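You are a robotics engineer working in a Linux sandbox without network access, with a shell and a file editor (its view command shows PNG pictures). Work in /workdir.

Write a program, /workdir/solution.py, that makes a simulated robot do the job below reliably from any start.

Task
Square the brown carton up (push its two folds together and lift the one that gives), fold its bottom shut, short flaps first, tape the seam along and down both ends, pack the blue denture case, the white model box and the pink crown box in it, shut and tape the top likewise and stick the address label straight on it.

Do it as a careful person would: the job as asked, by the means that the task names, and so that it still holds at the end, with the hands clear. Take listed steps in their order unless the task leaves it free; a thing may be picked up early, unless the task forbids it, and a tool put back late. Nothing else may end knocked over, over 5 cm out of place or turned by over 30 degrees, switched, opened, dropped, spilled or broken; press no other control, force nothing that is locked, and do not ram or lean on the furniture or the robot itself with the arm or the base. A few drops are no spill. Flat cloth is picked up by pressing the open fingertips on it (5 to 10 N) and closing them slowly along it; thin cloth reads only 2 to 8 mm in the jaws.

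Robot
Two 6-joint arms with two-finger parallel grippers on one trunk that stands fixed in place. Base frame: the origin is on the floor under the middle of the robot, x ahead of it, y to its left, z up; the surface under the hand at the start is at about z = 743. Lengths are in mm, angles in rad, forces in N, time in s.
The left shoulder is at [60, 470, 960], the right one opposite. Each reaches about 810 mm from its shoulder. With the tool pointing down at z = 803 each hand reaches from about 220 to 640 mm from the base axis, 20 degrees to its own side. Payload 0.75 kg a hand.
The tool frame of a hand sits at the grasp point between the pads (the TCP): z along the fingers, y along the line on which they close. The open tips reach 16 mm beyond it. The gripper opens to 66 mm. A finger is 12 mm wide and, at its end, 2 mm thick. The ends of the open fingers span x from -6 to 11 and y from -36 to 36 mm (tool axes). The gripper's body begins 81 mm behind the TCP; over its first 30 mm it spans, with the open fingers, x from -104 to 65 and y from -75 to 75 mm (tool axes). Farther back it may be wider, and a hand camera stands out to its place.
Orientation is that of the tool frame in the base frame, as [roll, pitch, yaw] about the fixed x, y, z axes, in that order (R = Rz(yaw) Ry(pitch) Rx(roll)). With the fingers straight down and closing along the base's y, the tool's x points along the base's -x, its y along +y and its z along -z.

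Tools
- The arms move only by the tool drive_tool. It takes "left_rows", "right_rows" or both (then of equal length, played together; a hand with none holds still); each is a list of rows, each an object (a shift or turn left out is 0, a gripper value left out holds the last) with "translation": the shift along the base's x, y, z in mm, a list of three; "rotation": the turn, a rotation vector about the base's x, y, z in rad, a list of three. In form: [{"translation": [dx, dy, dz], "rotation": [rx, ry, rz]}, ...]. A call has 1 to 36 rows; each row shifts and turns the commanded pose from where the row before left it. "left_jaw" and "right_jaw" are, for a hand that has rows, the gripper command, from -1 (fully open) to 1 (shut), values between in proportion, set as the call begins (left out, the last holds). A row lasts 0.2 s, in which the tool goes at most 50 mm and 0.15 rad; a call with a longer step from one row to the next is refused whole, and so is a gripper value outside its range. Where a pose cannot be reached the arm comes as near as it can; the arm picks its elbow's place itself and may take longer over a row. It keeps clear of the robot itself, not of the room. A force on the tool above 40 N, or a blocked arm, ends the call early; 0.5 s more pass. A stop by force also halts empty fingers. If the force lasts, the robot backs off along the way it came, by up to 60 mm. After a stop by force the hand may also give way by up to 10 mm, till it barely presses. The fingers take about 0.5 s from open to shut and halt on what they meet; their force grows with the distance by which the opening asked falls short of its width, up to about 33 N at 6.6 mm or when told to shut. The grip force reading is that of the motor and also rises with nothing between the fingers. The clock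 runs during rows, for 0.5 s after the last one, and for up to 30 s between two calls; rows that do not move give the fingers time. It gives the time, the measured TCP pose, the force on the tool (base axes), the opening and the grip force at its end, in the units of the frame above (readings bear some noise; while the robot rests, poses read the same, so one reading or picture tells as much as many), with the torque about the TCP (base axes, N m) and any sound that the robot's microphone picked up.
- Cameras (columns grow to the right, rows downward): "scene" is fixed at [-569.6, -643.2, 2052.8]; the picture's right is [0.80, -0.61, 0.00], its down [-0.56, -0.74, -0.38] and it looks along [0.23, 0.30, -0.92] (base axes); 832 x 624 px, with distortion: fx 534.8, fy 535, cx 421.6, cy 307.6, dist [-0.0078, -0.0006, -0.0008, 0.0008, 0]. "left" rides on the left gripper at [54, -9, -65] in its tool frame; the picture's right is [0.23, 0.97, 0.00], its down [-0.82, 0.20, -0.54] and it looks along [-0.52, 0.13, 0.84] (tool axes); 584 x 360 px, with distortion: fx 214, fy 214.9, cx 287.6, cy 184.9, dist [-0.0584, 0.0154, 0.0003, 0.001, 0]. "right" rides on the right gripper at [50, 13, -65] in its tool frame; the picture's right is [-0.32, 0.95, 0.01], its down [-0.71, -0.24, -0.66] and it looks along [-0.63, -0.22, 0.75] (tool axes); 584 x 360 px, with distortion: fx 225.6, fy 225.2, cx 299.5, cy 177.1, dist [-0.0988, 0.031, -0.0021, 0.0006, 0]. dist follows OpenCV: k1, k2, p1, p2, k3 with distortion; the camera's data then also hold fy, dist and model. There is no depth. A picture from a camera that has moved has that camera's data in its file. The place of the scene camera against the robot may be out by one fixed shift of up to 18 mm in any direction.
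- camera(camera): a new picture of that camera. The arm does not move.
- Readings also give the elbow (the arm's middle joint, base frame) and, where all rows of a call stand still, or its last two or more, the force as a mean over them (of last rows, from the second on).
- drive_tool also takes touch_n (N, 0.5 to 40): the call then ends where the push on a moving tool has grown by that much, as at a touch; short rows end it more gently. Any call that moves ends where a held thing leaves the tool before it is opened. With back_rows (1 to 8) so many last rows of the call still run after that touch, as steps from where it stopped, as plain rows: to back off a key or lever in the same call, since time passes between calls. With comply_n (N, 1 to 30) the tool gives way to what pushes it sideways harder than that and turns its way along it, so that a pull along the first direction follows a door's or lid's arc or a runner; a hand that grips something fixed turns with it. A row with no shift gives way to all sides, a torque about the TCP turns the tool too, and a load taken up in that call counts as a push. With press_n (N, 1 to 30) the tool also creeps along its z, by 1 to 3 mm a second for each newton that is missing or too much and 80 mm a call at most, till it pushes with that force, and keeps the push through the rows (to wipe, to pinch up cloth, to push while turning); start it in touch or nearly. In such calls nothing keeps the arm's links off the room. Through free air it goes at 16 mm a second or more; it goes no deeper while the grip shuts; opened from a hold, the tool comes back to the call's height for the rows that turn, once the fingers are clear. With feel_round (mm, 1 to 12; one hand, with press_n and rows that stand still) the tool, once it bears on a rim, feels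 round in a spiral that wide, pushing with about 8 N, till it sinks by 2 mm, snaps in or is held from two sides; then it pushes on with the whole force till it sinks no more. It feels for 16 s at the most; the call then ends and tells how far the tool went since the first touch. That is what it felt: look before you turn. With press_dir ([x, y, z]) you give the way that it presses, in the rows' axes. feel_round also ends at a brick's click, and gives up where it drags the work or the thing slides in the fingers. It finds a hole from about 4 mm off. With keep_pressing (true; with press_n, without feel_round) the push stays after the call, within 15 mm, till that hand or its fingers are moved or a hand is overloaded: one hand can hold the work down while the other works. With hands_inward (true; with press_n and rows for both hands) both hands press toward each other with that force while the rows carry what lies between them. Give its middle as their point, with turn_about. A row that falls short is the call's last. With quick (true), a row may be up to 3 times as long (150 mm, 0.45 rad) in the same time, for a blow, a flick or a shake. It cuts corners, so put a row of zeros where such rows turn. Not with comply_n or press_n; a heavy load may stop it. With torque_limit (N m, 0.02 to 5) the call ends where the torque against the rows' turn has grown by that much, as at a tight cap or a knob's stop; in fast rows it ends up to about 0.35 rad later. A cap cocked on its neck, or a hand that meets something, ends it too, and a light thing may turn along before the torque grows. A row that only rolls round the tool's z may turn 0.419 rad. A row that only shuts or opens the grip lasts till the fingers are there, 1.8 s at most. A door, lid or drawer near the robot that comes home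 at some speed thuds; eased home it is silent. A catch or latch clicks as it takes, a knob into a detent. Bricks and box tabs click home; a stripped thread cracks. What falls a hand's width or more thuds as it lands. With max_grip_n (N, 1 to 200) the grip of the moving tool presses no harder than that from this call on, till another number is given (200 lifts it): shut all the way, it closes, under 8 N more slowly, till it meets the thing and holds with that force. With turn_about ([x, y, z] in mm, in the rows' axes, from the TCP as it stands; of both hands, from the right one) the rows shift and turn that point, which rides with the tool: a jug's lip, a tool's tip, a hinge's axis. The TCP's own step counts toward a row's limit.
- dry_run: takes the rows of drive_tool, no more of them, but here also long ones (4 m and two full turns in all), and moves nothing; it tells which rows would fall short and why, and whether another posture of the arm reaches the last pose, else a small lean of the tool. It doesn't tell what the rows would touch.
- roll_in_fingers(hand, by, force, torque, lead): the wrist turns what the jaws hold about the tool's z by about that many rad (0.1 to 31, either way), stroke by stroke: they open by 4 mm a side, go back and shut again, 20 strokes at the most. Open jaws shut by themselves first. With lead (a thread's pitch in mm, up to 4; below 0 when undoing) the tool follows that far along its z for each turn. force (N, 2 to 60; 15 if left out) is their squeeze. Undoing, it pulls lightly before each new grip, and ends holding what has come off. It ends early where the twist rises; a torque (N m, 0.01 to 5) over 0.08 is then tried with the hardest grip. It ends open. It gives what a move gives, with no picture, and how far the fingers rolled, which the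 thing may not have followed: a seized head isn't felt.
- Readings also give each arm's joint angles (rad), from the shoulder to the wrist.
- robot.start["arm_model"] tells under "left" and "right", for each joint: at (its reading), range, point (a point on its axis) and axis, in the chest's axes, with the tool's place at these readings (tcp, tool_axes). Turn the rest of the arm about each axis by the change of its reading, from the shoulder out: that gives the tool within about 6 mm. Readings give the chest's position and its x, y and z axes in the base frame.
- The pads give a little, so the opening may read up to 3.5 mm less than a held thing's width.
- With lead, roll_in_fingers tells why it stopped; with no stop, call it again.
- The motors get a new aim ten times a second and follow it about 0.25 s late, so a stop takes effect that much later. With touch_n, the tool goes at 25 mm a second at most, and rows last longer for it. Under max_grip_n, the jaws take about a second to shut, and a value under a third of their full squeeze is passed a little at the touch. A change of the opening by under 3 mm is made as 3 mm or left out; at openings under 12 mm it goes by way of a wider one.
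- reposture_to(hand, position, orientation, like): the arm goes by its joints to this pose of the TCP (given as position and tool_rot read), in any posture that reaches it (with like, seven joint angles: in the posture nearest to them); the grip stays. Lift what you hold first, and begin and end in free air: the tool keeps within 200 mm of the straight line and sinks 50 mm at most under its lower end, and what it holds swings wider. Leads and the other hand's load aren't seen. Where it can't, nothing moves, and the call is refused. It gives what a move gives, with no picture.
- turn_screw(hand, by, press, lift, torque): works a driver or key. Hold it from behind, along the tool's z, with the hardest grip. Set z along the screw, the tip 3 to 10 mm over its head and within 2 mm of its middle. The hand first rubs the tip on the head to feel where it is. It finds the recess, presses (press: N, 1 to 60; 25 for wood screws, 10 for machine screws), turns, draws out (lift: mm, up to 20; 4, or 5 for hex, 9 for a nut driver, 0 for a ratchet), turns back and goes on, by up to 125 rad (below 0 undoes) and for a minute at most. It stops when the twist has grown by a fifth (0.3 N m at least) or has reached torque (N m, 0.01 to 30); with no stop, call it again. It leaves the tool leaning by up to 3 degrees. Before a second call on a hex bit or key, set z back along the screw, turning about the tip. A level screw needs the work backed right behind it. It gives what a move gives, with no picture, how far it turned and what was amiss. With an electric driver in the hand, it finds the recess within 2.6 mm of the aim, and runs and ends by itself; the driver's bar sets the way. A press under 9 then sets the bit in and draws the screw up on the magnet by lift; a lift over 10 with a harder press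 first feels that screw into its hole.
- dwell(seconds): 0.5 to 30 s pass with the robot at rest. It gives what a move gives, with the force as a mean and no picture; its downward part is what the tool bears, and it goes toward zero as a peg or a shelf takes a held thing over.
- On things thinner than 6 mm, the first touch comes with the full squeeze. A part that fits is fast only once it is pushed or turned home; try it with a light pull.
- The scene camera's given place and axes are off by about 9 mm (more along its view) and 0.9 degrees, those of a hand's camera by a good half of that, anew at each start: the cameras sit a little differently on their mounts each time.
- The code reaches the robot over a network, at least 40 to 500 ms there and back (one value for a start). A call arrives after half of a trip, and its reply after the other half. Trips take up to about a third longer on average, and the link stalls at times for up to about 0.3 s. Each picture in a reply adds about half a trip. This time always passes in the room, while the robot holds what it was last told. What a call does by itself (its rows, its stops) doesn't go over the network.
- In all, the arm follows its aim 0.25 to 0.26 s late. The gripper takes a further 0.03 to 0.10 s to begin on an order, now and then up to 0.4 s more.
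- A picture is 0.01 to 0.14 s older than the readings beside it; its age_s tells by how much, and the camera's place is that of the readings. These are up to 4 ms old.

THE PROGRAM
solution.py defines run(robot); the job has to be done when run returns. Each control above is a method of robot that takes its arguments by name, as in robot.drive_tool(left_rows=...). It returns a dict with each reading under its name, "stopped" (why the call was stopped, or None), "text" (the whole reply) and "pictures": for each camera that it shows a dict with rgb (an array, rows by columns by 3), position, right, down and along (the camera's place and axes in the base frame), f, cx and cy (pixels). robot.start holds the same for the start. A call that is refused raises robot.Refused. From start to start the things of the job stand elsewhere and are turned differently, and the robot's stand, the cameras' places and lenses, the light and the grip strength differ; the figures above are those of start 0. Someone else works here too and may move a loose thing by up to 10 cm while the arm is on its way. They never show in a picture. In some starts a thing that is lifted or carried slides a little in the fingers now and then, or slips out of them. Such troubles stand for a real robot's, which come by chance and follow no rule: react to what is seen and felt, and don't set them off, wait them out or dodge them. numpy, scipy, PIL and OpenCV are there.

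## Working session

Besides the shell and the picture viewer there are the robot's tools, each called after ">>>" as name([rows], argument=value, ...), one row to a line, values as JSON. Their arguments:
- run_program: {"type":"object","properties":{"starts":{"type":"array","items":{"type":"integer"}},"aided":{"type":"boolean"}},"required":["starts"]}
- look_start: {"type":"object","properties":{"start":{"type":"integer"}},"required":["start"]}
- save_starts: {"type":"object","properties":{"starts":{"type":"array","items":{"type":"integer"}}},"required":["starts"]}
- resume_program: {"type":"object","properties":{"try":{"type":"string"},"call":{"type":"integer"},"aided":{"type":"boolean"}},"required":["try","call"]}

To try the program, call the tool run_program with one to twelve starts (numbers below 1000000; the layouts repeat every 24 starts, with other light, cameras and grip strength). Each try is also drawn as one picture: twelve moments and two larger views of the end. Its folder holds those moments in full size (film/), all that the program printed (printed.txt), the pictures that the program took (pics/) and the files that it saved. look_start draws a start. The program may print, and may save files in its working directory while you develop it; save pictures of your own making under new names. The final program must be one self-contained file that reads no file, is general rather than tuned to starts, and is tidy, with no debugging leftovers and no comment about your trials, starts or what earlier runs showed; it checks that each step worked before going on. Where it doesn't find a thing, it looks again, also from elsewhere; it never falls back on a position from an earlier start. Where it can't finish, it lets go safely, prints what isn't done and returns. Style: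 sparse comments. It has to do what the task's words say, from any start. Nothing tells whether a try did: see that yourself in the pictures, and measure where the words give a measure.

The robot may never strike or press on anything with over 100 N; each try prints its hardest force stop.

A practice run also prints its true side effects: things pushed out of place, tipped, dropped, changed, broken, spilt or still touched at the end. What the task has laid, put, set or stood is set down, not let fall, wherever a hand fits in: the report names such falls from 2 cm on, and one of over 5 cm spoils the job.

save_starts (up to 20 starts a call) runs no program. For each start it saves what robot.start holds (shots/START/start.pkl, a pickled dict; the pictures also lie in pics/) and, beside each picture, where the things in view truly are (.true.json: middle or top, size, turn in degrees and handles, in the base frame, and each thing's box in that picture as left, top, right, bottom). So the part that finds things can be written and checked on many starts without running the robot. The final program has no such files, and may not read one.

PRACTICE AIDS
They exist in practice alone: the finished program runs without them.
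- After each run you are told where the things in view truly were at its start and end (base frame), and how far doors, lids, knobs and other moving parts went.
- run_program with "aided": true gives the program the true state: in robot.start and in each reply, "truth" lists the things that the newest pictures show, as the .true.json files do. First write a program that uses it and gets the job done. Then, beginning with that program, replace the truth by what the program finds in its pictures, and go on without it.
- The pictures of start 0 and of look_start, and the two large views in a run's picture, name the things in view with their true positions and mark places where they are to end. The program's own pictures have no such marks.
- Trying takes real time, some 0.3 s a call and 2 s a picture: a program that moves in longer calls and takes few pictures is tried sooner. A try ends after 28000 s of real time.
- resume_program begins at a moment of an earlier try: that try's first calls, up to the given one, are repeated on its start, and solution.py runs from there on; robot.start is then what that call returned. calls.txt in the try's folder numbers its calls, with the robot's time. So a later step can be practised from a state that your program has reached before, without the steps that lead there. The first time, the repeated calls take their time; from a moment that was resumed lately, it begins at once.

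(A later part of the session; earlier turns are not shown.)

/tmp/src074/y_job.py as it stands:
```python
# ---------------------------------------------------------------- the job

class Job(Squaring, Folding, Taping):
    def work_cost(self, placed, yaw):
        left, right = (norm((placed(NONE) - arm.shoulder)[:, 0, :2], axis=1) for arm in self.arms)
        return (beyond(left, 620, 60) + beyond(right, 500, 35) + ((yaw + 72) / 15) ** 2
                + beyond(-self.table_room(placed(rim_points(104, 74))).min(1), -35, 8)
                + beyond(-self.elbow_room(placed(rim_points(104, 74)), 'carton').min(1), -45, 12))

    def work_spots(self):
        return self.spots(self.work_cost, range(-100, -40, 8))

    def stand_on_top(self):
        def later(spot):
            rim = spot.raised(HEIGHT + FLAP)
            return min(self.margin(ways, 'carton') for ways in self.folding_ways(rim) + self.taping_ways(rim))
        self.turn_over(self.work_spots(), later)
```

```bash
cd /workdir && cat src/y_job.py src/z_dev.py
```

```text
# ---------------------------------------------------------------- the job

YAWS = range(-94, -60, 6)


class Job(Squaring, Folding, Taping, Packing, Labelling):
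    def room_cost(self, placed, yaw, border=35, flaps=0):
        outline = placed(rim_points(104, 74 + flaps / 2) - EY * flaps / 2)
        return (((yaw + 79) / 15) ** 2 + beyond(-self.table_room(placed(rim_points(104, 74))).min(1), -border, 8)
                + beyond(-self.elbow_room(outline, 'carton').min(1), -45, 12))

    def work_spots(self, **room):
        return self.spots(lambda placed, yaw: self.room_cost(placed, yaw, **room)
                          + beyond(distance(self.left, placed(NONE)[:, 0]), 640, 60)
                          + beyond(distance(self.right, placed(NONE)[:, 0]), 490, 35), YAWS)

    def packing_spots(self, arm, reach):
        def cost(placed, yaw):
            gaps = [norm(placed(rim_points(104, 74)) - box.x[:3], axis=-1).min(1) for box in self.boxes]
            return (self.room_cost(placed, yaw, 5) + ((distance(arm, placed(NONE)[:, 0]) - reach) / 14) ** 2
                    + sum(beyond(-gap, -100, 20) for gap in gaps))
        return (spot for spot in self.spots(cost, YAWS[::2]) if distance(arm, spot.p) < 585)

    def work_margin(self, rim):
        return min([self.margin(ways, 'carton') for ways in self.folding_ways(rim)]
                   + [self.margin(ways, 'carton', self.gun.name) for ways in self.taping_ways(rim)])

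    def turn(self, spots, later):
        for _ in range(3):
            if self.carton.x[4] > SKEW:
                self.square()
            if self.turn_over(spots(), later):
                return
        raise Failed('the carton does not turn over')

    def stand_on_top(self):
        self.turn(self.work_spots, lambda spot: self.work_margin(spot.raised(HEIGHT + FLAP)))

    def lay_on_side(self):
        self.turn(lambda: self.work_spots(border=10, flaps=45), lambda spot: self.plan_turn(self.carton.turned(spot), spot)[1])

    def stand_upright(self):
        def fetching(blocks):
            lying, self.things['carton'] = self.things['carton'], blocks
            margins = [self.plan_fetching(box)[0][0] for box in self.boxes]
            self.things['carton'] = lying
            return vec(*margins)

        def later(spot):
            upright, outline = self.carton.turned(spot), spot @ rim_points(104, 74)
            margin = min(self.elbow_room(outline, 'carton').min() - 15, self.table_room(outline).min() + 25)
            return margin if margin < 0 else min(margin, 10 + min(fetching(upright.blocks(upright.x)) - unhindered))

        unhindered = fetching([])
        self.turn(lambda: itertools.chain(itertools.islice(self.packing_spots(self.left, 565), 12),
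                                          self.packing_spots(self.right, 415)), later)

    def make_closable(self):
        """Slides the packed carton to where both hands can shut it."""
        margin = lambda spot: min(self.work_margin(spot.raised(HEIGHT + 2)), 2 * self.plan_label(spot.raised(HEIGHT + 2))[1])
        for enough in (10, 3, 0):
            if margin(frame(self.carton.x)) < enough:
                spot, m = choose(self.work_spots(border=15), lambda s: min(margin(s), 4 * self.plan_slide(s)[1]), 15)
                trace('turn to', 'slide', spot.p[:2], round(spot.yaw), round(m))
                self.attempt(lambda: self.clamp(self.plan_slide(spot)[0]))
                self.put(self.carton, changed(self.carton.x, range(4), (*spot.p, spot.yaw)))
                self.locate_carton()

    def finish(self):
        """Puts down what the hands still hold and takes them clear."""
        if self.gun.name not in self.things and len(self.right.load):
            self.put_gun_away()
        for box in self.boxes:
            self.put_back(box)
        for arm in self.arms:
            self.attempt(lambda: self.station(arm))
        self.attempt(lambda: self.jaws(self.both(lambda e: OPEN)))


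def run(robot):
    job = Job(robot)
    stages = [('find the things', job.survey), ('square the carton up', job.square),
              ('fold the bottom shut', job.stand_on_top, job.fold_flaps), ('tape the bottom', job.tape),
              ('pack the three things', job.lay_on_side, job.stand_upright, job.pack),
              ('fold the top shut', job.make_closable, job.fold_flaps), ('tape the top', job.tape),
              ('stick the label on', job.stick_label)]
    try:
        while stages:
            for step in stages[0][1:]:
                step()
            del stages[0]
    except (Failed, robot.Refused) as trouble:
        print(f'Stopped: {trouble}. Not done: {", ".join(stage[0] for stage in stages)}.')
    job.finish()
import pickle, time, os, sys, traceback
np.set_printoptions(precision=1, suppress=True, linewidth=170)
class Spy:
    def __init__(s, robot, n=0, T=None):
        s.r = robot; s.start = robot.start; s.Refused = robot.Refused; s.n = n; s.T = T or {}; s.now = {}; s.fresh = set(); s.t0 = time.time()
        s.note(robot.start); s.last = robot.start; s.file = open('log.txt', 'w')
    def note(s, o):
        if o.get('truth') is not None:
            s.now = {t['name']: t for t in o['truth']}; s.T.update(s.now); s.fresh |= set(s.now)
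    def log(s, *a): print('#%d' % s.n, *a, file=s.file, flush=True)
    def __getattr__(s, name):
        if name.startswith('__'): raise AttributeError(name)
        def f(**kw):
            s.n += 1
            try: o = getattr(s.r, name)(**kw)
            except s.Refused as e:
                s.log('REFUSED', name, e); raise
            s.note(o)
            if name in ('drive_tool', 'reposture_to'):
                s.last = o; s.fresh = set()
                extra = [l for l in o['text'].split('\n') if l and not l.startswith(('left_', 'right_', 'left joints', 'right joints', 'chest', 'time', 'stops so far'))]
                if extra: s.log('  ', ' | '.join(extra)[:200])
            return o
        return f
    def state(s):
        out = []
        for n, t in s.now.items():
            if 'carton' in n and 'leaflet' not in n and 'inside' not in n and t.get('size', [0])[0] < 250:
                n = ''.join('k' if w == 'back' else w[0] for w in n.split()[2:] if w != 'flap') or 'C'
                if n in ('kw', 'rw') or abs(t.get('now', 9)) < 2: continue
                out.append('%s=%d' % (n, t['now']) if 'now' in t else '%s=%s y%d t%d' % (n, [int(v) for v in t['centre']], t['yaw'], t['tilt']))
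        return ' '.join(sorted(out))
class Pk(pickle.Pickler):
    def persistent_id(s, o):
        if isinstance(o, type) and globals().get(o.__name__) is o and o is not Rotation: return o.__name__
        if isinstance(o, Spy): return '@robot'
class Un(pickle.Unpickler):
    def persistent_load(s, n): return globals().get('spy') if n == '@robot' else globals()[n]
def dump(o, name):
    with open(name, 'wb') as f: Pk(f, 4).dump(o)
def undump(name):
    o = Un(open(name, 'rb')).load(); job = o[0] if isinstance(o, tuple) else o
    if isinstance(job, Job) and not hasattr(job, 'gun_home'):
        job.gun_home, job.in_hand = job.gun.x, None; job.packed = {b: vec(39 * s, 0, 0) for b, s in getattr(job, 'packed', {}).items()}
        for a in job.arms: a.least_width = -1
        for b, (s, r, p, d) in zip(job.boxes, (((83,57,38),8,(.625,.425,0),(3,4,2)),((78,54,46),0,(1,.3,.35),0),((45,37,25),4.5,(.74,.415,0),(0,1,2)))):
            b.size, b.radius, b.patch, b.tumbled, b.upright = vec(*s), r, p, False, True; b.x[4:] += d
    return o
def trace(*a):
    if 'spy' not in globals(): return print(*a)
    if a[0] == 'bare': a = ('bare', *['%d..%d' % (g[0], g[-1]) for g in np.split(a[1], np.flatnonzero(np.diff(a[1]) > 4) + 1) if len(g)])
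    spy.log('>', *a)
    if a[0] == 'FAILED': print(spy.n, *a)
View.__getstate__ = lambda s: {k: v for k, v in s.__dict__.items() if k not in ('tone', 'lines', 'features')}
def instrument():
    acc, pic = Bench.accept, Bench.pictures
    def accept(s, thing, x, score):
        if s.space is not None or score < .5: trace('see', thing.name.split()[0], ' '.join('%.0f' % v for v in x), '%.2f' % score, spy.state() if thing is s.carton else [(t['centre'], t['yaw']) for n, t in spy.now.items() if n.endswith(thing.name)])
        return acc(s, thing, x, score)
    def pictures(s, *arms):
        v = pic(s, *arms); spy.now = {k: spy.T[k] for k in spy.fresh}
        if s.space is not None: dump((s, v, spy.now), 'v%d.pkl' % spy.n)
        return v
    note0 = Rig.note; map0 = Bench.map_table
    Bench.map_table = lambda s, views: (dump((s, views, spy.T, None), 'views.pkl'), map0(s, views))
    def note(s, reply, moved):
        goals = {a: a.goal for a in moved}; push = {a: a.push for a in moved}; ok = note0(s, reply, moved)
        if moved and s.space is not None:
            C = frame(s.carton.x) if s.carton.lying else s.carton.rim; I = lambda v: ','.join('%.0f' % k for k in v)
            at = [f for f in traceback.extract_stack() if f.name not in Rig.__dict__ and f.name[0] != '<'][-1]
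            spy.log('%s:%d' % (at.name, at.lineno), *['%s tip %s lag %s push %s F %s w%.0f' % (a.name[0].upper(), I(C.inv() @ (a.pose @ (2.5, 0, 16))), I(C.R.T @ (goals[a].p - a.pose.p)), I(C.R.T @ push[a]), I(C.R.T @ a.force), a.width) for a in moved])
        return ok
    Bench.accept, Bench.pictures, Rig.note = accept, pictures, note
def dev(robot, steps, state=None):
    global spy
    spy = Spy(robot); instrument()
    if state: job, spy.n, spy.T = undump('/workdir/runs/%s.pkl' % state)
    else: job = Job(spy)
    for step in steps.split():
        try: eval('job.' + step + '()' * ('(' not in step))
        except Failed as e: trace('FAILED', step, e, [f.name + ':%d' % f.lineno for f in traceback.extract_tb(e.__traceback__)[2:]]); dump((job, spy.n, spy.T), 'fail.pkl'); break
        dump((job, spy.n, spy.T), '%d.pkl' % spy.n); trace('==', step, 'cpu %.0f' % time.process_time())
    return job
def true_grip(job):
    t = spy.now.get('red tape gun') if 'spy' in globals() else None
    if not t: return ''
    c, h = job.right.pose.inv() @ vec(*t['centre']), job.right.pose.inv() @ vec(*t['handles'][0]); d = c - h
    return 'true swing %.0f pry %.0f h %s' % (deg(np.arctan2(d[2], -d[0])), deg(np.arcsin(d[1] / norm(d)) - np.arctan2(17, 93)), h.round())
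```

```bash
cd /workdir && cat src/a_geom.py src/b_arm.py
```

```text
"""Sets up a flat carton, tapes its bottom, packs three things, tapes its top and labels it."""
import contextlib
import copy
import itertools
from functools import cached_property

import cv2
import numpy as np
from scipy import ndimage, sparse
from scipy.sparse.csgraph import connected_components, shortest_path
from scipy.spatial import ConvexHull
from scipy.spatial.distance import cdist
from scipy.spatial.transform import Rotation

rad, deg, norm = np.radians, np.degrees, np.linalg.norm


class Failed(Exception):
    """A step did not work out."""


# ---------------------------------------------------------------- geometry

def vec(*v):
    return np.array(v, float)


EX, EY, UP = np.eye(3)
NONE = np.zeros(3)
CORNERS = vec(*itertools.product((-1, 1), repeat=3))


def unit(v):
    v = np.asarray(v, float)
    return v / np.maximum(norm(v, axis=-1, keepdims=True), 1e-12)


def sind(a):
    return np.sin(rad(a))


def cosd(a):
    return np.cos(rad(a))


def wrap(a, period=2 * np.pi):
    return (a + period / 2) % period - period / 2


def rx(degrees):
    c, s = cosd(degrees), sind(degrees)
    return np.array([[1, 0, 0], [0, c, -s], [0, s, c]])


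def ry(degrees):
    c, s = cosd(degrees), sind(degrees)
    return np.array([[c, 0, s], [0, 1, 0], [-s, 0, c]])


def rz(degrees):
    c, s = cosd(degrees), sind(degrees)
    return np.array([[c, -s, 0], [s, c, 0], [0, 0, 1]])


def turn(v):
    return cv2.Rodrigues(np.asarray(v, float))[0]


def turn_of(R):
    return Rotation.from_matrix(R).as_rotvec()


def heading(v):
    return deg(np.arctan2(v[1], v[0]))


class Pose:
    def __init__(self, p=NONE, R=None):
        self.p = np.array(p, float)
        self.R = np.eye(3) if R is None else R

    def __matmul__(self, other):
        if isinstance(other, Pose):
            return Pose(self.p + self.R @ other.p, self.R @ other.R)
        if isinstance(other, Block):
            return type(other)(self @ other.pose, other.size)
        return np.asarray(other, float) @ self.R.T + self.p

    def inv(self):
        return Pose(-self.R.T @ self.p, self.R.T)

    def shifted(self, d):
        return Pose(self.p + d, self.R)

    def raised(self, d):
        return self.shifted(UP * d)

    def ahead(self, d):
        return self.shifted(self.R[:, 2] * d)

    def toward(self, other, t):
        return Pose(self.p + t * (other.p - self.p), turn(t * turn_of(other.R @ self.R.T)) @ self.R)

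    def angle_to(self, other):
        return np.arccos(np.clip(((self.R * other.R).sum() - 1) / 2, -1, 1))

    def steps_to(self, other, step, spin):
        return int(max(norm(other.p - self.p) / step, self.angle_to(other) / spin)) + 1

    @property
    def yaw(self):
        return heading(self.R[:, 0])


class Block:
    def __init__(self, pose, size):
        self.pose, self.size = pose, np.array(size, float)

    @property
    def corners(self):
        return self.pose @ (CORNERS * self.size / 2)

    def distance(self, points):
        d = abs((points - self.pose.p) @ self.pose.R) - self.size / 2
        return norm(np.maximum(d, 0), axis=-1) + np.minimum(d.max(-1), 0)

    def edges(self, step):
        """Samples of the edges: place (in half sizes), direction, and the normal where it is only an outline."""
        return np.array([(np.roll((t, a, b), axis), np.roll(EX, axis), NONE)
                         for axis, length in enumerate(self.size) for a in (-1, 1) for b in (-1, 1)
                         for t in np.linspace(-1, 1, int(length / step) + 2)[1:-1]]).reshape(-1, 3, 3)

    def crossings(self, eye, rays):
        return (vec(-1, 1)[:, None, None] * (self.size / 2 - 0.2) - eye) / (rays + 1e-9)

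    def hides(self, eye, points):
        t = self.crossings((eye - self.pose.p) @ self.pose.R, (points - eye) @ self.pose.R)
        return np.maximum(t.min(0).max(-1), 0) < np.minimum(t.max(0).min(-1), 1)


class Drum(Block):
    def edges(self, step):
        rims = [(R[:, 0] + UP * end, R[:, 1], NONE) for R in map(rz, range(0, 360, 12)) for end in (-1, 1)]
        return np.array(rims + [(R[:, 0] + UP * t, UP, R[:, 0]) for R in map(rz, range(0, 360, 15))
                                for t in np.linspace(-0.8, 0.8, 6)])

    def crossings(self, eye, rays):
        a, b = (rays[:, :2] ** 2).sum(1) + 1e-9, rays[:, :2] @ eye[:2]
        root = np.sqrt(np.maximum(b * b - a * (eye[:2] @ eye[:2] - (0.49 * self.size[0]) ** 2), 0))
        return np.stack([np.array([-b - root, root - b]) / a, super().crossings(eye, rays)[..., 2]], -1)


class Rounded(Block):
    def __init__(self, pose, size, radius):
        super().__init__(pose, size)
        self.radius = radius

    def edges(self, step):
        normals = [vec(0, cosd(a), sind(a)) for a in np.arange(7.5, 360, 15)]
        core = self.size / 2 - self.radius
        return np.array([((np.roll(np.sign(n) + t * EX, axis) * core + np.roll(n, axis) * self.radius) / self.size * 2,
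                          np.roll(EX, axis), np.roll(n, axis))
                         for axis in range(3) for n in normals for t in np.linspace(-1, 1, int(2 * core[axis] / step) + 1)])

    def crossings(self, eye, rays):
        return Block(self.pose, self.size - 0.9 * self.radius).crossings(eye, rays)


def span(low, high):
    return Block(Pose((vec(*low) + high) / 2), vec(*high) - low)


def clearance(balls, things):
    """The least gap between each set of balls (rows of x, y, z, radius) and blocks or other balls."""
    balls = np.asarray(balls)
    flat = balls.reshape(-1, 4)
    gaps = [t.distance(flat[:, :3]) if isinstance(t, Block) else (cdist(flat[:, :3], t[:, :3]) - t[:, 3]).min(1, initial=999)
            for t in things]
    return (np.min(gaps, axis=0) - flat[:, 3]).reshape(balls.shape[:-1]).min(-1)


def carried(pose, balls):
    return np.column_stack([pose @ balls[:, :3], balls[:, 3]])


def filled(poses, step=60, spin=0.35):
    """The poses with further ones between them."""
    out = poses[:1]
    for a, b in zip(poses, poses[1:]):
        n = a.steps_to(b, step, spin)
        out += [a.toward(b, i / n) for i in range(1, n)] + [b]
    return out


def pointing(tilt, bearing=0, roll=0):
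    """A tool that points down, tilted toward a bearing, with its camera on the lower side unless rolled."""
    return rz(bearing) @ ry(180 - tilt) @ rz(roll)


def tip_at(point, R, across=2.5):
    return Pose(np.asarray(point, float) - R @ vec(across, 0, 16), R)


# ---------------------------------------------------------------- arms

UPPER, FORE, HAND, KINK = 305.85, 300.0, 199.7, 0.196
Q_MIN = vec(-3.05, -1.81, 0.25, -3.05, -1.83, -3.05)
Q_MAX = vec(3.05, 1.22, 3.0, 3.05, 2.19, 3.05)
FRICTION = rad([0.2, 0.65, 0.48, 0.15, 0.12, 0.3])
STIFFNESS = vec(55, 265, 227, 100, 150, 15) * 1000
SHOULDER, OPEN = vec(60, 470, 960), 66.0
CAMERA = vec(52, 0, -65)
FINGER = vec((2, 2, 11, 5), (1, 4, 0, 8), (-1, 7, -15, 12), (-12, 11, -35, 13), (6, 11, -35, 13), (-20, 13, -55, 14),
             (8, 13, -55, 14))
PALM = vec(*[(-7, y, -86, 21) for y in range(-56, 57, 28)], (0, 0, -115, 26), (0, 0, -148, 42), (0, 0, -200, 33),
           (52, 0, -78, 18), (-88, 0, -113, 28), (-50, 0, -118, 14))
NO_LOAD = np.zeros((0, 4))


class Arm:
    """One arm. Poses and joints are true ones: the readings plus the calibrated joint offsets."""

    def __init__(self, name, reading):
        self.name = name
        self.side = 1 if name == 'left' else -1
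        self.shoulder = SHOULDER * (1, self.side, 1)
        self.signs = vec(-self.side, 1, 1, -self.side, 1, -self.side)
        self.offset, self.seat, self.eye = np.zeros(6), NONE, Pose()
        self.gap = OPEN
        self.unload()
        self.read(reading)
        self.sight = reading['pictures'][name]['along'] @ self.raw.R
        self.restart()
        self.aim = self.fk(self.q - self.sag(self.q))

    def unload(self):
        self.load, self.weight, self.least_width = NO_LOAD, 0, -1

    def adjust(self, offset, seat, eye):
        shift = seat - self.seat
        self.shoulder, self.raw, self.aim = self.shoulder + shift, self.raw.shifted(shift), self.aim.shifted(shift)
        self.goal_q = self.goal_q + offset - self.offset
        self.offset, self.seat, self.eye = offset, seat, eye

    def chain(self, q):
        a = deg(q)
        base = rz(a[0])
        elbow = self.shoulder + base @ vec(np.sin(q[1] + KINK), 0, np.cos(q[1] + KINK)) * UPPER
        fore = base @ ry(a[1] + a[2]) @ rz(a[3])
        wrist = elbow + fore[:, 2] * FORE
        R = fore @ ry(a[4]) @ rz(a[5])
        points = np.array([self.shoulder, self.shoulder, elbow, wrist, wrist, wrist])
        hinges = np.array([UP, base[:, 1], base[:, 1], fore[:, 2], fore[:, 1], R[:, 2]])
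        return Pose(wrist + R[:, 2] * HAND, R), points, hinges

    def fk(self, q):
        return self.chain(q)[0]

    def ik(self, pose, near=None):
        w = pose.p - pose.R[:, 2] * HAND - self.shoulder
        c = (w @ w - UPPER ** 2 - FORE ** 2) / (2 * UPPER * FORE)
        bend = np.arccos(min(max(c, -1), 1)) - max(c - 1, 0)
        lean = np.arctan2(np.hypot(w[0], w[1]), w[2]) - np.arctan2(FORE * np.sin(bend), UPPER + FORE * np.cos(bend))
        waist = np.arctan2(w[1], w[0])
        M = (rz(deg(waist)) @ ry(deg(lean + bend))).T @ pose.R
        both = [vec(waist, lean - KINK, bend + KINK, np.arctan2(s * M[1, 2], s * M[0, 2]),
                    s * np.arccos(min(max(M[2, 2], -1), 1)), np.arctan2(s * M[2, 1], -s * M[2, 0])) for s in (1, -1)]
        if near is None:
            return both
        return min((near + wrap(q - near) for q in both), key=lambda q: norm(q - near))

    def room(self, q):
        """The least distance of a joint from its limit, or of the hand from the forearm."""
        folded = max(1.85 - abs(q[4]), np.cos(q[5]) * np.sign(q[4]) + 0.5)
        return min(((q - self.offset - Q_MIN) * (1, 1, 0.3, 1, 1, 1)).min(), (Q_MAX - q + self.offset).min(), folded)

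    def balls(self, q, gap=None):
        pose, points, _ = self.chain(q)
        finger = FINGER + vec(0, (max(self.gap, self.width) if gap is None else gap) / 2, 0, 0)
        upper = points[1] + np.arange(4)[:, None] / 4 * (points[2] - points[1])
        fore = points[2] + np.arange(8)[:, None] / 7 * (points[3] - points[2])
        return np.vstack([carried(pose, np.vstack([finger, finger * vec(1, -1, 1, 1), PALM, self.load])),
                          np.column_stack([np.vstack([upper, fore]), np.full(12, 33)])])

    def plan(self, poses, things=(), gap=None):
        """The better way through the poses: its margin (mm) to things, limits and wrist flips, and its postures."""
        poses = filled(poses)
        allowed = [2.5 * a.angle_to(b) + norm(b.p - a.p) / 150 for a, b in zip(poses, poses[1:])]
        found = []
        for q in self.ik(poses[0]):
            track = [q]
            for pose in poses[1:]:
                track.append(self.ik(pose, track[-1]))
            flip = (abs(np.diff(track, axis=0))[:, 3] - allowed).max(initial=0)
            bent = min(p[4] * np.sign(q[4]) for p in track) if allowed else 1
            margin = min(100 * min(map(self.room, track)), 40 - 60 * flip, 150 * bent - 10)
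            found.append((min(margin, 25) - norm(q - self.goal_q), margin, track))
        _, margin, track = max(found, key=lambda f: f[0])
        if margin <= 0:
            return margin - 100, track
        if things:
            margin = min(margin, clearance([self.balls(q, gap) for q in track], things).min())
        return margin, track

    def sag(self, q):
        pose, points, hinges = self.chain(q)
        hand = pose.R[:, 2] - 0.12 * pose.R[:, 0]
        fore = hand + hinges[3]
        levers = np.array([hand, fore + 2.4 * unit(points[2] - points[1]), fore, hand, hand, hand])
        return rad(vec(0, 0.42, 0.42, 0.47, 0.2, 0.6)) * (np.cross(UP, levers) * hinges).sum(1)

    def give(self, q, force):
        pose, points, hinges = self.chain(q)
        return np.cross(hinges, pose.p - points) @ force / STIFFNESS

    def spring(self, q, force):
        return self.fk(q + self.give(q, force)).p - self.fk(q).p

    def read(self, reading):
        get = lambda key: np.array(reading[f'{self.name}_{key}'], float)
        self.raw = Pose(get('position') + self.seat, Rotation.from_euler('xyz', get('tool_rot')).as_matrix())
        self.raw_q = np.delete(get('joint angles'), 2) * self.signs
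        self.force, self.width = get('wrist_force'), float(get('grip_width'))

    @property
    def q(self):
        return self.raw_q + self.offset

    @property
    def pose(self):
        return self.fk(self.q) @ self.fk(self.raw_q).inv() @ self.raw

    @property
    def goal(self):
        return self.fk(self.goal_q)

    @property
    def lag(self):
        return self.goal.p - self.pose.p

    def restart(self):
        self.aim, self.goal_q = self.raw, self.q
        self.way, self.trim, self.push = np.zeros(6), np.zeros(6), NONE

    def want(self, q, push):
        """The command that brings the joints to q, with allowance for sag, friction and the wanted push."""
        step = q - self.goal_q
        self.way = np.clip(self.way + (step + self.give(q, push - self.push)) / rad(0.15), -1, 1)
        self.trim *= np.exp(-norm(step[:3]) / 0.6)
        self.goal_q, self.push = q, push
        extra = self.way * FRICTION + self.trim + self.give(q, push + UP * self.weight) - self.sag(q)
        return np.clip(q - self.offset + extra, Q_MIN - 0.02, Q_MAX + 0.02)

    def row(self, q, push):
        aim = self.fk(self.want(q, push))
        shift, spin = aim.p - self.aim.p, turn_of(aim.R @ self.aim.R.T)
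        part = min(1, 49.5 / max(norm(shift), 1e-9), 0.148 / max(norm(spin), 1e-9))
        self.aim = self.aim.toward(aim, part)
        return {'translation': (shift * part).tolist(), 'rotation': (spin * part).tolist()}

    def correct(self):
        miss = self.goal_q - self.q
        far = abs(miss) > rad(vec(0.07, 0.07, 0.1, 0.15, 0.15, 0.4))
        way = np.where(far, np.sign(miss), self.way)
        self.trim += np.where(far, np.clip(miss, -0.05, 0.05), 0) - 0.15 * (way - self.way) * FRICTION
        self.way = way


def between(a, b, fine=1.0):
    """Postures from a (left out) to b, a row apart."""
    d = abs(b - a)
    rows = int(fine * max(d @ vec(600, 600, 450, 150, 200, 0) / 55, d.sum() / 0.2, d.max() / 0.12)) + 1
    return list(np.linspace(a, b, rows + 1)[1:])


class Rig:
    """Moves the two arms and keeps them clear of the known things."""

    def __init__(self, robot):
        self.robot = robot
        self.left, self.right = self.arms = [Arm(name, robot.start) for name in ('left', 'right')]
        self.stopped, self.heard = None, ''
        self.things = {'stand': [span((-200, -600, 0), (180, 600, 838))]}

    def other(self, arm):
        return self.right if arm is self.left else self.left

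    def free_arms(self):
        return [arm for arm in self.arms if not len(arm.load)]

    def around(self, *but):
        return [thing for name, things in self.things.items() if name not in but for thing in things]

    def play(self, tracks, pushes=None, gaps=None, hold=0, **options):
        """Runs the arms along lists of postures. Tells whether they got through."""
        pushes, gaps = pushes or {}, gaps or {}
        arms = [a for a in self.arms if a in tracks or a in gaps or a in pushes]
        rows = max([len(t) for t in tracks.values()] + [1]) + hold
        for arm, gap in gaps.items():
            arm.gap = gap
            options[arm.name + '_jaw'] = float(np.clip(1 - 2 * gap / OPEN, -1, 1))
        before = {a: a.push for a in arms}
        for first in range(0, rows, 36):
            for arm in arms:
                track = tracks.get(arm) or [arm.goal_q]
                change = pushes.get(arm, before[arm]) - before[arm]
                options[arm.name + '_rows'] = [
                    arm.row(track[min(i, len(track) - 1)], before[arm] + change * min(1, (i + 1) / min(3, rows)))
                    for i in range(first, min(first + 36, rows))]
            if not self.note(self.robot.drive_tool(**options), arms):
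                return False
        return True

    def note(self, reply, moved):
        self.stopped = reply['stopped'] or ('out of reach' if 'out of reach' in reply['text'] else None)
        self.heard += ''.join(line for line in reply['text'].splitlines() if line.startswith('heard'))
        for arm in self.arms:
            arm.read(reply)
        if self.stopped:
            for arm in moved:
                arm.restart()
        for arm in self.arms:
            if arm.width < arm.least_width:
                arm.unload()
                raise Failed(f'a thing has slipped out of the {arm.name} hand')
        return not self.stopped

    def move(self, ways, step=35, spin=0.11, tries=3, **options):
        """Takes each arm along straight lines through its poses, in step with the other."""
        ways = {a: [a.goal] + (w if isinstance(w, list) else [w]) for a, w in ways.items()}
        tracks = {a: [] for a in ways}
        for leg in range(1, max(map(len, ways.values()), default=0)):
            ends = {a: w[leg - 1:leg + 1] for a, w in ways.items() if leg < len(w)}
            rows = max(a.steps_to(b, step, spin) for a, b in ends.values())
            for (arm, (a, b)), i in itertools.product(ends.items(), range(rows)):
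                last = (tracks[arm] or [arm.goal_q])[-1]
                q = arm.ik(a.toward(b, (i + 1) / rows), last)
                if arm.room(q) < min(-0.04, arm.room(last)):
                    raise Failed(f'the {arm.name} arm does not reach {b.p.round()}')
                tracks[arm].append(q)
        if self.play(tracks, **options):
            return
        if 'left the tool' not in self.stopped or not tries:
            raise Failed(self.stopped)
        self.move({arm: way[-1] for arm, way in ways.items()}, step, spin, tries - 1, **options)

    def route(self, arm, goal):
        """A chain of postures to the goal that stays clear of the things and of the other arm."""
        things = self.around() + [self.other(arm).balls(self.other(arm).q)]
        ends = [arm.goal_q, goal]
        at_ends = clearance([arm.balls(q) for q in ends], things)

        def free(qs):
            need = np.minimum((at_ends - 3 + 40 * cdist(qs, ends)).min(1), 18)
            return (clearance([arm.balls(q) for q in qs], things) > need).all() and min(map(arm.room, qs)) > -0.1

        if free(between(*ends, 2)):
            return ends
        random = np.random.default_rng(0)
        nodes = [arm.ik(arm.fk(q).ahead(-back).raised(up), q)
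                 for q in ends for back, up in ((0, 70), (0, 160), (70, 0), (70, 90))]
        nodes += [q - vec(0, up, 0, 0, 0, 0) for q in ends + [sum(ends) / 2] for up in (0.15, 0.4)]
        for spread in (0, 0.25, 0.6):
            nodes += [q + spread * (random.normal(size=6) - vec(0, 1, 0, 0, 0, 0)) for q in np.linspace(*ends, 25) if spread]
            usable = ends + [q for q in nodes if free([q])]
            cost, sound = cdist(usable, usable, w=vec(4, 4, 3, 1, 1, 0.5)) + 0.2, set()
            while (before := shortest_path(cost, indices=0, return_predecessors=True)[1])[1] >= 0:
                chain = [1]
                while chain[0]:
                    chain.insert(0, before[chain[0]])
                for i, j in zip(chain, chain[1:]):
                    if (i, j) not in sound and not free(between(usable[i], usable[j], 2)):
                        cost[i, j] = cost[j, i] = np.inf
                        break
                    sound.add((i, j))
                else:
                    return [usable[i] for i in chain]
        raise Failed(f'no free way for the {arm.name} arm')

    def hop(self, arm, q, splits=3):
        """Takes the arm by its joints through postures with a straight wrist."""
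        start = arm.goal_q
        want = arm.want(q, NONE)
        aim = arm.fk(want)
        try:
            reply = self.robot.reposture_to(hand=arm.name, position=aim.p.tolist(),
                                            orientation=Rotation.from_matrix(aim.R).as_euler('xyz').tolist(),
                                            like=np.insert(want * arm.signs, 2, 0).tolist())
        except self.robot.Refused:
            arm.goal_q = start
            if not splits:
                return self.play({arm: between(start, q)})
            return self.hop(arm, (start + q) / 2, splits - 1) and self.hop(arm, q, splits - 1)
        arm.aim = aim
        return self.note(reply, [arm])

    def go(self, arm, goal, gap=None):
        """Takes an arm through free air to a posture."""
        gaps = {} if gap in (None, arm.gap) else {arm: gap}
        arm.gap = gaps.get(arm, arm.gap)
        for _ in range(3):
            chain = self.route(arm, goal)
            track = chain[:1] + [q for a, b in zip(chain, chain[1:]) for q in between(a, b)]
            for straight, group in itertools.groupby(zip(track, track[1:]), lambda s: min(abs(s[0][4]), abs(s[1][4])) < 0.2):
                part = [b for _, b in group]
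                if straight:
                    stops = [q for q in part[:-1] if any(np.allclose(q, c) for c in chain)] + part[-1:]
                    through = (not gaps or self.jaws(gaps)) and all(self.hop(arm, q) for q in stops)
                else:
                    through = self.play({arm: part}, pushes={arm: NONE}, gaps=gaps, hold=3 * (bool(gaps) and len(part) < 4))
                gaps = {}
                if not through:
                    break
            if norm(arm.pose.p - arm.fk(goal).p) < 25 and abs(arm.q - goal).max() < 0.8 and not self.stopped:
                return
        raise Failed(f'the {arm.name} arm was held up on its way')

    def reach(self, ways, gap=None):
        """Takes each arm to the first of its poses, in a posture that suits the others."""
        plans = {arm: arm.plan(poses) for arm, poses in ways.items()}
        for arm, (_, track) in plans.items():
            if min(map(arm.room, track)) < -0.03:
                raise Failed(f'the work is out of reach of the {arm.name} arm')
        for arm, (_, track) in plans.items():
            self.go(arm, track[0], gap)

    def lift(self, height, *arms):
        """Raises the hands, and draws them back where they would get out of reach."""
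        ways = {}
        for arm in arms or self.arms:
            options = [arm.goal.shifted(height * (UP + k * unit(arm.shoulder - arm.goal.p) * (1, 1, 0))) for k in (0, 0.3, 0.6)]
            options = [arm.ik(pose, arm.goal_q) for pose in options] + [arm.goal_q - vec(0, height / 400, 0, 0, 0, 0)]
            ways[arm] = arm.fk(max(options, key=lambda q: min(arm.room(q), q[4] * np.sign(arm.goal_q[4]) - 0.12, 0.03)))
        self.move(ways, 20, pushes=dict.fromkeys(ways, NONE))

    def back_off(self):
        """Stops pushing, parts empty fingers and raises the hands from wherever they have got to."""
        for arm in self.arms:
            arm.goal_q, arm.trim = arm.q, np.zeros(6)
        for arm in self.free_arms():
            arm.unload()
        self.play({}, pushes=dict.fromkeys(self.arms, NONE), hold=3, gaps={arm: max(arm.gap, 40) for arm in self.free_arms()})
        self.lift(110)

    def settle(self, *arms, within=1.2, tries=3):
        for _ in range(tries):
            off = [a for a in arms if norm(a.lag) > within or a.pose.angle_to(a.goal) > 0.01 * within]
            if not off:
                break
            for arm in off:
                arm.correct()
            self.play({a: [a.goal_q] for a in off})

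    def jaws(self, gaps, hold=3, **options):
        return self.play({}, gaps=gaps, hold=hold, **options)

    def press(self, pushes, hold=2):
        return self.play({}, pushes=pushes, hold=hold)

    def bear_down(self, most):
        """Presses harder until the hands are down at their goals."""
        for _ in range(3):
            high = [arm for arm in self.arms if arm.lag[2] < -1 and arm.push[2] > -most]
            if high and not self.stopped:
                self.press({arm: vec(*arm.push[:2], max(arm.push[2] + arm.lag[2] / arm.spring(arm.goal_q, UP)[2], -most))
                            for arm in high}, 1)
```

```bash
cd /workdir && cat src/f_bench.py src/g_square.py
```

```text
# ---------------------------------------------------------------- the bench

SURVEY = ((330, 400, 1040, 0, 0, 0), (280, 390, 1000, 30, -35, 0), (400, 330, 950, 38, -30, 0), (300, 260, 1000, 10, 0, -50),
          (290, 130, 1060, 5, -10, 0), (230, -30, 1000, 35, -35, 0), (330, 20, 1020, 20, -50, -25), (430, -110, 960, 48, -45, 0),
          (430, -30, 1110, 45, -50, -20), (420, 130, 1050, 15, -85, 0), (570, 200, 1110, 35, -55, 20), (450, 330, 1190, 25, -35, 0),
          (440, 300, 1060, 25, -85, 30), (480, 280, 1180, 60, -50, 175), (400, 180, 1040, 50, -90, 170), (480, -40, 1000, 55, -35, 170),
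          (350, 20, 1060, 45, -25, 150), (340, 260, 1050, 45, -10, 160))
AREA = (130, -720), (820, 470)
SURE = 0.4


def distance(arm, points):
    return norm((points - arm.shoulder)[..., :2], axis=-1)


def beyond(value, limit, scale):
    return (np.maximum(value - limit, 0) / scale) ** 2


def choose(options, margin, enough=8, most=60):
    """The first option with enough margin, or else the best one."""
    best = -np.inf, None
    for option in itertools.islice(options, most):
        best = max(best, (margin(option), option), key=lambda b: b[0])
        if best[0] >= enough:
            break
    return best[::-1]


class Bench(Rig):
    """Knows where the things are and where there is room for them."""

    def __init__(self, robot):
        super().__init__(robot)
        self.carton, self.gun, self.label = Carton(), Gun(), Label()
        self.boxes = [Box('blue denture case', (83, 57, 38), 8, 'blue', 'white', (0.625, 0.425, 0)),
                      Box('white model box', (78, 54, 46), 0, 'white', 'green', (1, 0.3, 0.35)),
                      Box('pink crown box', (45, 37, 25), 4.5, 'pink', 'white', (0.74, 0.415, 0))]
        self.floor, self.space, self.gun_home = BENCH, None, None
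        self.things['table'] = [span((0, -1000, 0), (1000, 1000, BENCH + 160)), span((570, -1000, 0), (1000, 1000, BENCH + 290))]

    def both(self, way):
        """The values of way for the carton's left end (-1) and its right end (1), by arm."""
        return {self.left: way(-1), self.right: way(1)}

    def pictures(self, *arms):
        self.note(self.robot.dwell(seconds=0.5), [])
        return [View(self, arm, self.robot.camera(camera=arm.name)['pictures'][arm.name]) for arm in arms]

    def station(self, arm, x=300, y=480, z=1060, tilt=0, bearing=0, roll=0):
        self.reach({arm: [Pose((x, y * arm.side, z), pointing(tilt, bearing * arm.side, roll * arm.side))]})

    def tour(self, shift):
        views = []
        for arm in self.arms:
            self.station(self.other(arm))
            for station in SURVEY:
                self.station(arm, *station + shift * vec(20, -40, 15, 0, 10, 15))
                views += self.pictures(arm)
        return views

    def survey(self):
        things = [self.carton, self.gun, self.label] + self.boxes
        views = [View(self, arm, self.robot.start['pictures'][arm.name]) for arm in self.arms]
        for attempt in range(2):
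            views += self.tour(attempt)
            for gate in (0.2, 0.012):
                cloud = calibrate(self.arms, views, gate)
            for arm in self.arms:
                balance(arm, views)
            for thing in things:
                if self.accept(thing, *thing.find(views[-2 * len(SURVEY):], AREA, self.floor)) and thing is self.carton:
                    self.floor = thing.x[2]
            missing = [thing.name for thing in things if thing.x is None]
            if not missing:
                break
        else:
            raise Failed('not found: ' + ', '.join(missing))
        self.gun_home = self.gun.x
        self.things['feeder'] = [self.label.feeder]
        self.things['table'] = [span((0, -1000, 0), (1000, 1000, self.floor))]
        cloud = np.column_stack([cloud, np.full(len(cloud), 20)])
        self.things['clutter'] = [cloud[(clearance(cloud[:, None], self.around()) > 0) & (cloud[:, 2] < self.floor + 290)]]
        self.map_table(views)

    def accept(self, thing, x, score):
        if score > SURE:
            self.put(thing, x)
        return score > SURE

    def put(self, thing, x):
        thing.x, self.things[thing.name] = x, thing.blocks(x)

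    def map_table(self, views):
        points, bare, seen = grid(*AREA, 5, self.floor), 0, 0
        border = frame(self.carton.x) @ rim_points(195, 140)
        for view in views:
            tones, inside = view.pick(view.tone, border)
            if inside.mean() > 0.4:
                tone, inside_all = view.pick(cv2.blur(view.tone, (3, 3)), points)
                bare += inside_all & (norm((tone - np.median(tones[inside], axis=0)) / (0.4, 0.14, 0.14), axis=-1) < 1)
                seen += inside_all
        covers = [block for thing in self.boxes + [self.carton, self.gun] for block in self.things[thing.name]]
        free = (bare > 0.35 * seen) | (np.min([block.distance(points) for block in covers], axis=0) < 12)
        free = ndimage.binary_opening(ndimage.binary_closing(free, iterations=2), iterations=2)
        self.space = 5 * (ndimage.distance_transform_edt(free) - ndimage.distance_transform_edt(~free))

    def elbow_room(self, points, *but):
        """How far points on the table lie from the things on it."""
        balls = np.concatenate([points + 15 * UP, np.zeros(points.shape[:-1] + (1,))], -1)
        return clearance(balls[..., None, :], self.around('table', 'clutter', *but))

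    def table_room(self, points):
        column, row = np.moveaxis((points[..., :2] - AREA[0]) / 5, -1, 0)
        return ndimage.map_coordinates(self.space, [row, column], order=1, cval=-99)

    def spots(self, cost, yaws, cell=20):
        """Frames on the table, the cheapest first. The cost gets a function that places points in all frames."""
        cells = grid((240, -320), (640, 300), cell, self.floor).reshape(-1, 1, 3)
        costs = np.array([cost(lambda points: cells + np.reshape(points, (-1, 3)) @ rz(yaw).T, yaw) for yaw in yaws])
        for k, i in zip(*np.unravel_index(np.argsort(costs, axis=None), costs.shape)):
            yield Pose(cells[i, 0], rz(yaws[k]))

    def margin(self, ways, *but, gap=None):
        return min(arm.plan(poses, self.around(*but), gap)[0] for arm, poses in ways.items())

    def look(self, target, arms, away, attempt=0, slopes=(58, 48, 38)):
        arms = [arm for arm in arms if distance(arm, target) < 850] or arms[:1]
        for arm in arms:
            others = self.around() + [self.other(arm).balls(self.other(arm).q)]
            bearing = heading(target - arm.shoulder) + arm.side * (0, 35, -30)[attempt % 3]
            options = (looking(arm, target, bearing + arm.side * b, slope, away + more)
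                       for more in (0, 50, 100, 170) for b in (0, 25, -25) for slope in slopes)
            self.reach({arm: [choose(options, lambda pose: arm.plan([pose], others, OPEN)[0], 20)[0]]}, OPEN)
        return self.pictures(*arms)

    def locate(self, thing, arms=None, height=0, away=300, reach=150):
        """Looks at a thing anew, from further sides until it is found."""
        views, arms = [], arms or [min(self.free_arms(), key=lambda arm: distance(arm, thing.x[:3]))]
        for attempt in range(3):
            views += self.look(thing.x[:3] + UP * height, arms, away + 30 * attempt, attempt)
            if len(views) > 1 and self.accept(thing, *thing.find(views, (thing.x - reach, thing.x + reach), self.floor)):
                return views
        raise Failed(f'the {thing.name} is not to be seen')

    def search(self, thing):
        """Looks for a thing near its last place and then all over the table."""
        with contextlib.suppress(Failed):
            return self.locate(thing)
        views = [view for arm in self.free_arms() for y in (0, 350) for attempt in range(2)
                 for view in self.look(vec(450, y * arm.side, self.floor), [arm], 430, attempt)]
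        self.put(thing, thing.find(views, AREA, self.floor)[0])
        return self.locate(thing)

    def confirm(self, thing, arm):
        """Makes sure from close by that a thing has not been moved."""
        outline = Outline(thing.blocks, thing.x, self.pictures(arm), step=4)
        if not self.accept(thing, *outline.refine(thing.x, (2, 2, 0, 2), (4, 3, 2, 1.5, 1))):
            raise Failed(f'the {thing.name} is not where it was')

    def attempt(self, step):
        """Tells whether the step got through, and takes the hands back if not."""
        try:
            step()
        except Failed as trouble:
            trace('trouble', trouble, [f.name for f in traceback.extract_tb(trouble.__traceback__)[1:]])
            with contextlib.suppress(Failed):
                self.back_off()
            return False
        return True

    def locate_carton(self):
        return self.locate(self.carton, self.free_arms(), self.carton.middle(self.carton.x).p[2] - self.floor, 370, 300)


# ---------------------------------------------------------------- squaring

def inward(end, tilt, swing=0):
    """A tool that comes from one end of the carton and, if swung, from the robot's side."""
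    return pointing(tilt, 90 + end * (90 - swing))


def fold_pose(flat, end, slope=0, slide=0, back=0, lift=0):
    """Fingertips at a fold of the lying carton whose end walls have risen to the slope."""
    if end > 0:
        return flat @ tip_at((30 + slide + back + WIDTH * cosd(slope), 0, lift + max(7.6, 3 + WIDTH * sind(slope))),
                             inward(end, 20), -2)
    tilt = np.interp(slope, (35, 50, 65, 85), (20, 25, 33, 47))
    return flat @ tip_at((slide - back - 170, 0, lift + 10 * sind(tilt) - 0.5), inward(end, tilt), -2)


RISE = ((24, 0, 13), (36, 0.12, 9), (50, 0.33, 7), (65, 0.62, 5), (85, 1, 3.5))
SKEW = 16


class Squaring(Bench):
    def squaring_ways(self, flat, slide):
        ways = self.both(lambda e: [fold_pose(flat, e, back=7, lift=70), fold_pose(flat, e, back=7)]
                         + [fold_pose(flat, e, slope, part * slide) for slope, part, _ in RISE])
        ways[self.right] += [fold_pose(flat, 1, slope, slide) for slope in (110, 135)]
        return ways

    def squaring_margin(self, option):
        ways = self.squaring_ways(*option)
        spring = max(norm(arm.spring(arm.ik(way[1])[0], option[0].R[:, 0] * 16)) for arm, way in ways.items())
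        return min(self.margin(ways, 'carton', 'table', gap=30) + 4, 60 - spring)

    def squaring_cost(self, placed, yaw):
        moved = norm(placed(rim_points(170, 115)) - frame(self.carton.x) @ rim_points(170, 115), axis=-1).mean(1)
        left, right = (distance(arm, placed((x, 0, 0))[:, 0]) for arm, x in zip(self.arms, (-170, 170)))
        return (moved / 60 + beyond(left, 560, 60) + beyond(right, 410, 40) + ((yaw + 85) / 25) ** 2
                + beyond(-self.table_room(placed(rim_points(185, 85) + 30 * EY)).min(1), 0, 6)
                + beyond(-self.elbow_room(placed(rim_points(170, 115)), 'carton').min(1), -10, 8)
                + beyond(-self.elbow_room(placed(rim_points(215, 25)), 'carton').min(1), -10, 12))

    def slide_flat(self, goal):
        """Draws the flat carton over the table under the fingertips of both hands."""
        start = frame(self.carton.x)
        stages, hands = filled([start, goal], 25, 0.15), {}
        way = lambda hand: [(start @ hand).ahead(-70)] + [stage @ hand for stage in stages]
        for arm in self.arms:
            end = -arm.side
            options = (tip_at((-65 + 85 * end, 0, 10 + 2 * end), inward(end, tilt, swing), 8)
                       for tilt in (20, 30, 40) for swing in (0, 30, 60, -25))
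            hands[arm] = choose(options, lambda hand: self.margin({arm: way(hand)}, 'carton', 'table', gap=60), 10)[0]
        self.reach({arm: way(hand) for arm, hand in hands.items()}, 60)
        self.move({arm: (start @ hand).raised(10) for arm, hand in hands.items()})
        self.move({arm: start @ hand for arm, hand in hands.items()}, 4, pushes=self.both(lambda e: -5 * UP), hold=1)
        self.move({arm: [s @ hand for s in stages] for arm, hand in hands.items()}, 8, hold=2,
                  pushes={arm: 2.5 * unit((goal @ hand).p - (start @ hand).p) - 5 * UP for arm, hand in hands.items()})
        self.press(self.both(lambda e: -3 * UP))
        self.lift(70)
        self.put(self.carton, vec(*goal.p, goal.yaw, *self.carton.x[4:]))

    def make_room(self):
        """Brings the flat carton to where both hands can push its folds. Returns how far it may slide as it rises."""
        for attempt in range(4):
            here = frame(self.carton.x)
            (_, slide), margin = choose(((here, s) for s in (120, 80, 40)), self.squaring_margin, 6)
            if margin >= 6 - 3 * attempt or attempt == 3:
                break
            options = ((spot, s) for spot in self.spots(self.squaring_cost, range(-110, -40, 8), 15) for s in (120, 60))
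            (goal, _), better = choose(options, self.squaring_margin, 10, 80)
            if better < margin + 3:
                break
            self.slide_flat(goal)
            self.locate_carton()
        return slide

    def unfold(self, notch):
        """Pushes the folds together, lifts the right one and bends the walls past square so that they stay."""
        left, right = self.arms
        risen = 90 - self.carton.x[4]
        slide = self.make_room() if risen < 10 else 0
        flat = frame(self.carton.x) @ Pose(EX * WIDTH / 2 * (1 - cosd(risen)))
        along, level = flat.R[:, 0], {-1: flat.raised(2), 1: flat}
        folds = lambda *how, **more: self.both(lambda e: fold_pose(level[e], e, *how, **more))
        if risen < 10:
            self.reach(self.squaring_ways(flat, slide), 30)
            self.move(folds(back=7, lift=16))
            self.settle(left, right)
            self.move(self.both(lambda e: fold_pose(flat, e, back=7, lift=-2.6 * (e + 1))), 4,
                      pushes=self.both(lambda e: -4 * UP), hold=2)
            for end, arm in ((-1, left), (1, right)):
                level[end] = flat.raised(arm.pose.p[2] - fold_pose(flat, end).p[2] + notch * (end > 0))
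            self.move(folds(back=7), 4, pushes=self.both(lambda e: NONE))
            self.settle(right, within=0.6)
            self.move(folds(back=-1), 2)
            self.press({left: 17 * along - 2 * UP, right: -15 * along}, 3)
            self.move({right: right.goal.raised(20)}, 5)
        else:
            self.reach({arm: [pose.raised(80), pose] for arm, pose in folds(risen, back=20).items()}, 30)
            self.move(folds(risen, back=12))
            self.settle(left, right)
            self.move(folds(risen), 4)
        for slope, part, force in (stage for stage in RISE if stage[0] > risen):
            diagonal = flat.R @ vec(LENGTH + WIDTH * cosd(slope), 0, WIDTH * sind(slope))
            push = unit(diagonal) * force
            self.move(folds(slope, part * slide), 7, pushes={left: push * (1, 1, 0), right: -push})
            apart = norm(right.pose @ (-2, 0, 16) - left.pose @ (-2, 0, 16))
            if abs(apart - norm(diagonal)) > 9 + 6 * (slope < 30):
                trace('unfold failed', slope, round(apart - norm(diagonal), 1))
                self.move({right: folds(slide=part * slide)[right]} if slope < 40 else {}, 7, pushes=self.both(lambda e: NONE))
                self.move({arm: arm.goal.shifted(-12 * arm.side * along) for arm in self.arms}, 4, gaps=self.both(lambda e: 40))
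                return self.lift(90)
        for slope, down, over in ((88, 10, 2), (100, 9, 2.5), (115, 7, 2.5), (138, 4, 4.5), (120, 3, 1.5), (106, 2, 0.5)):
            self.move({right: folds(slope, slide)[right]}, 10, hold=2 * (slope in (88, 138)),
                      pushes={right: flat.R @ ry(-slope) @ vec(-down, 0, over)})
            if slope == 88:
                self.move({left: folds(85, slide, 15, 8)[left]}, 5, pushes={left: NONE}, gaps={left: 40})
                self.move({left: [folds(85, slide, 50, 140)[left], folds(85, slide, 230, 190)[left]]})
        self.move({right: [right.goal.ahead(-15), right.goal.ahead(-70)]}, 10, pushes={right: NONE})
        self.put(self.carton, vec(*flat @ (slide - 60, 0, 0), flat.yaw, 8, 0, 0, 0, 0))

    def square(self):
        self.locate_carton()
        for notch in (3.4, 2.4, 4.4, 3.4, 5.5, 1.5, 3.4, 4.4):
            self.attempt(lambda: self.unfold(notch))
            self.locate_carton()
            if self.carton.x[4] < SKEW:
                return
        raise Failed('the folds do not give')
```

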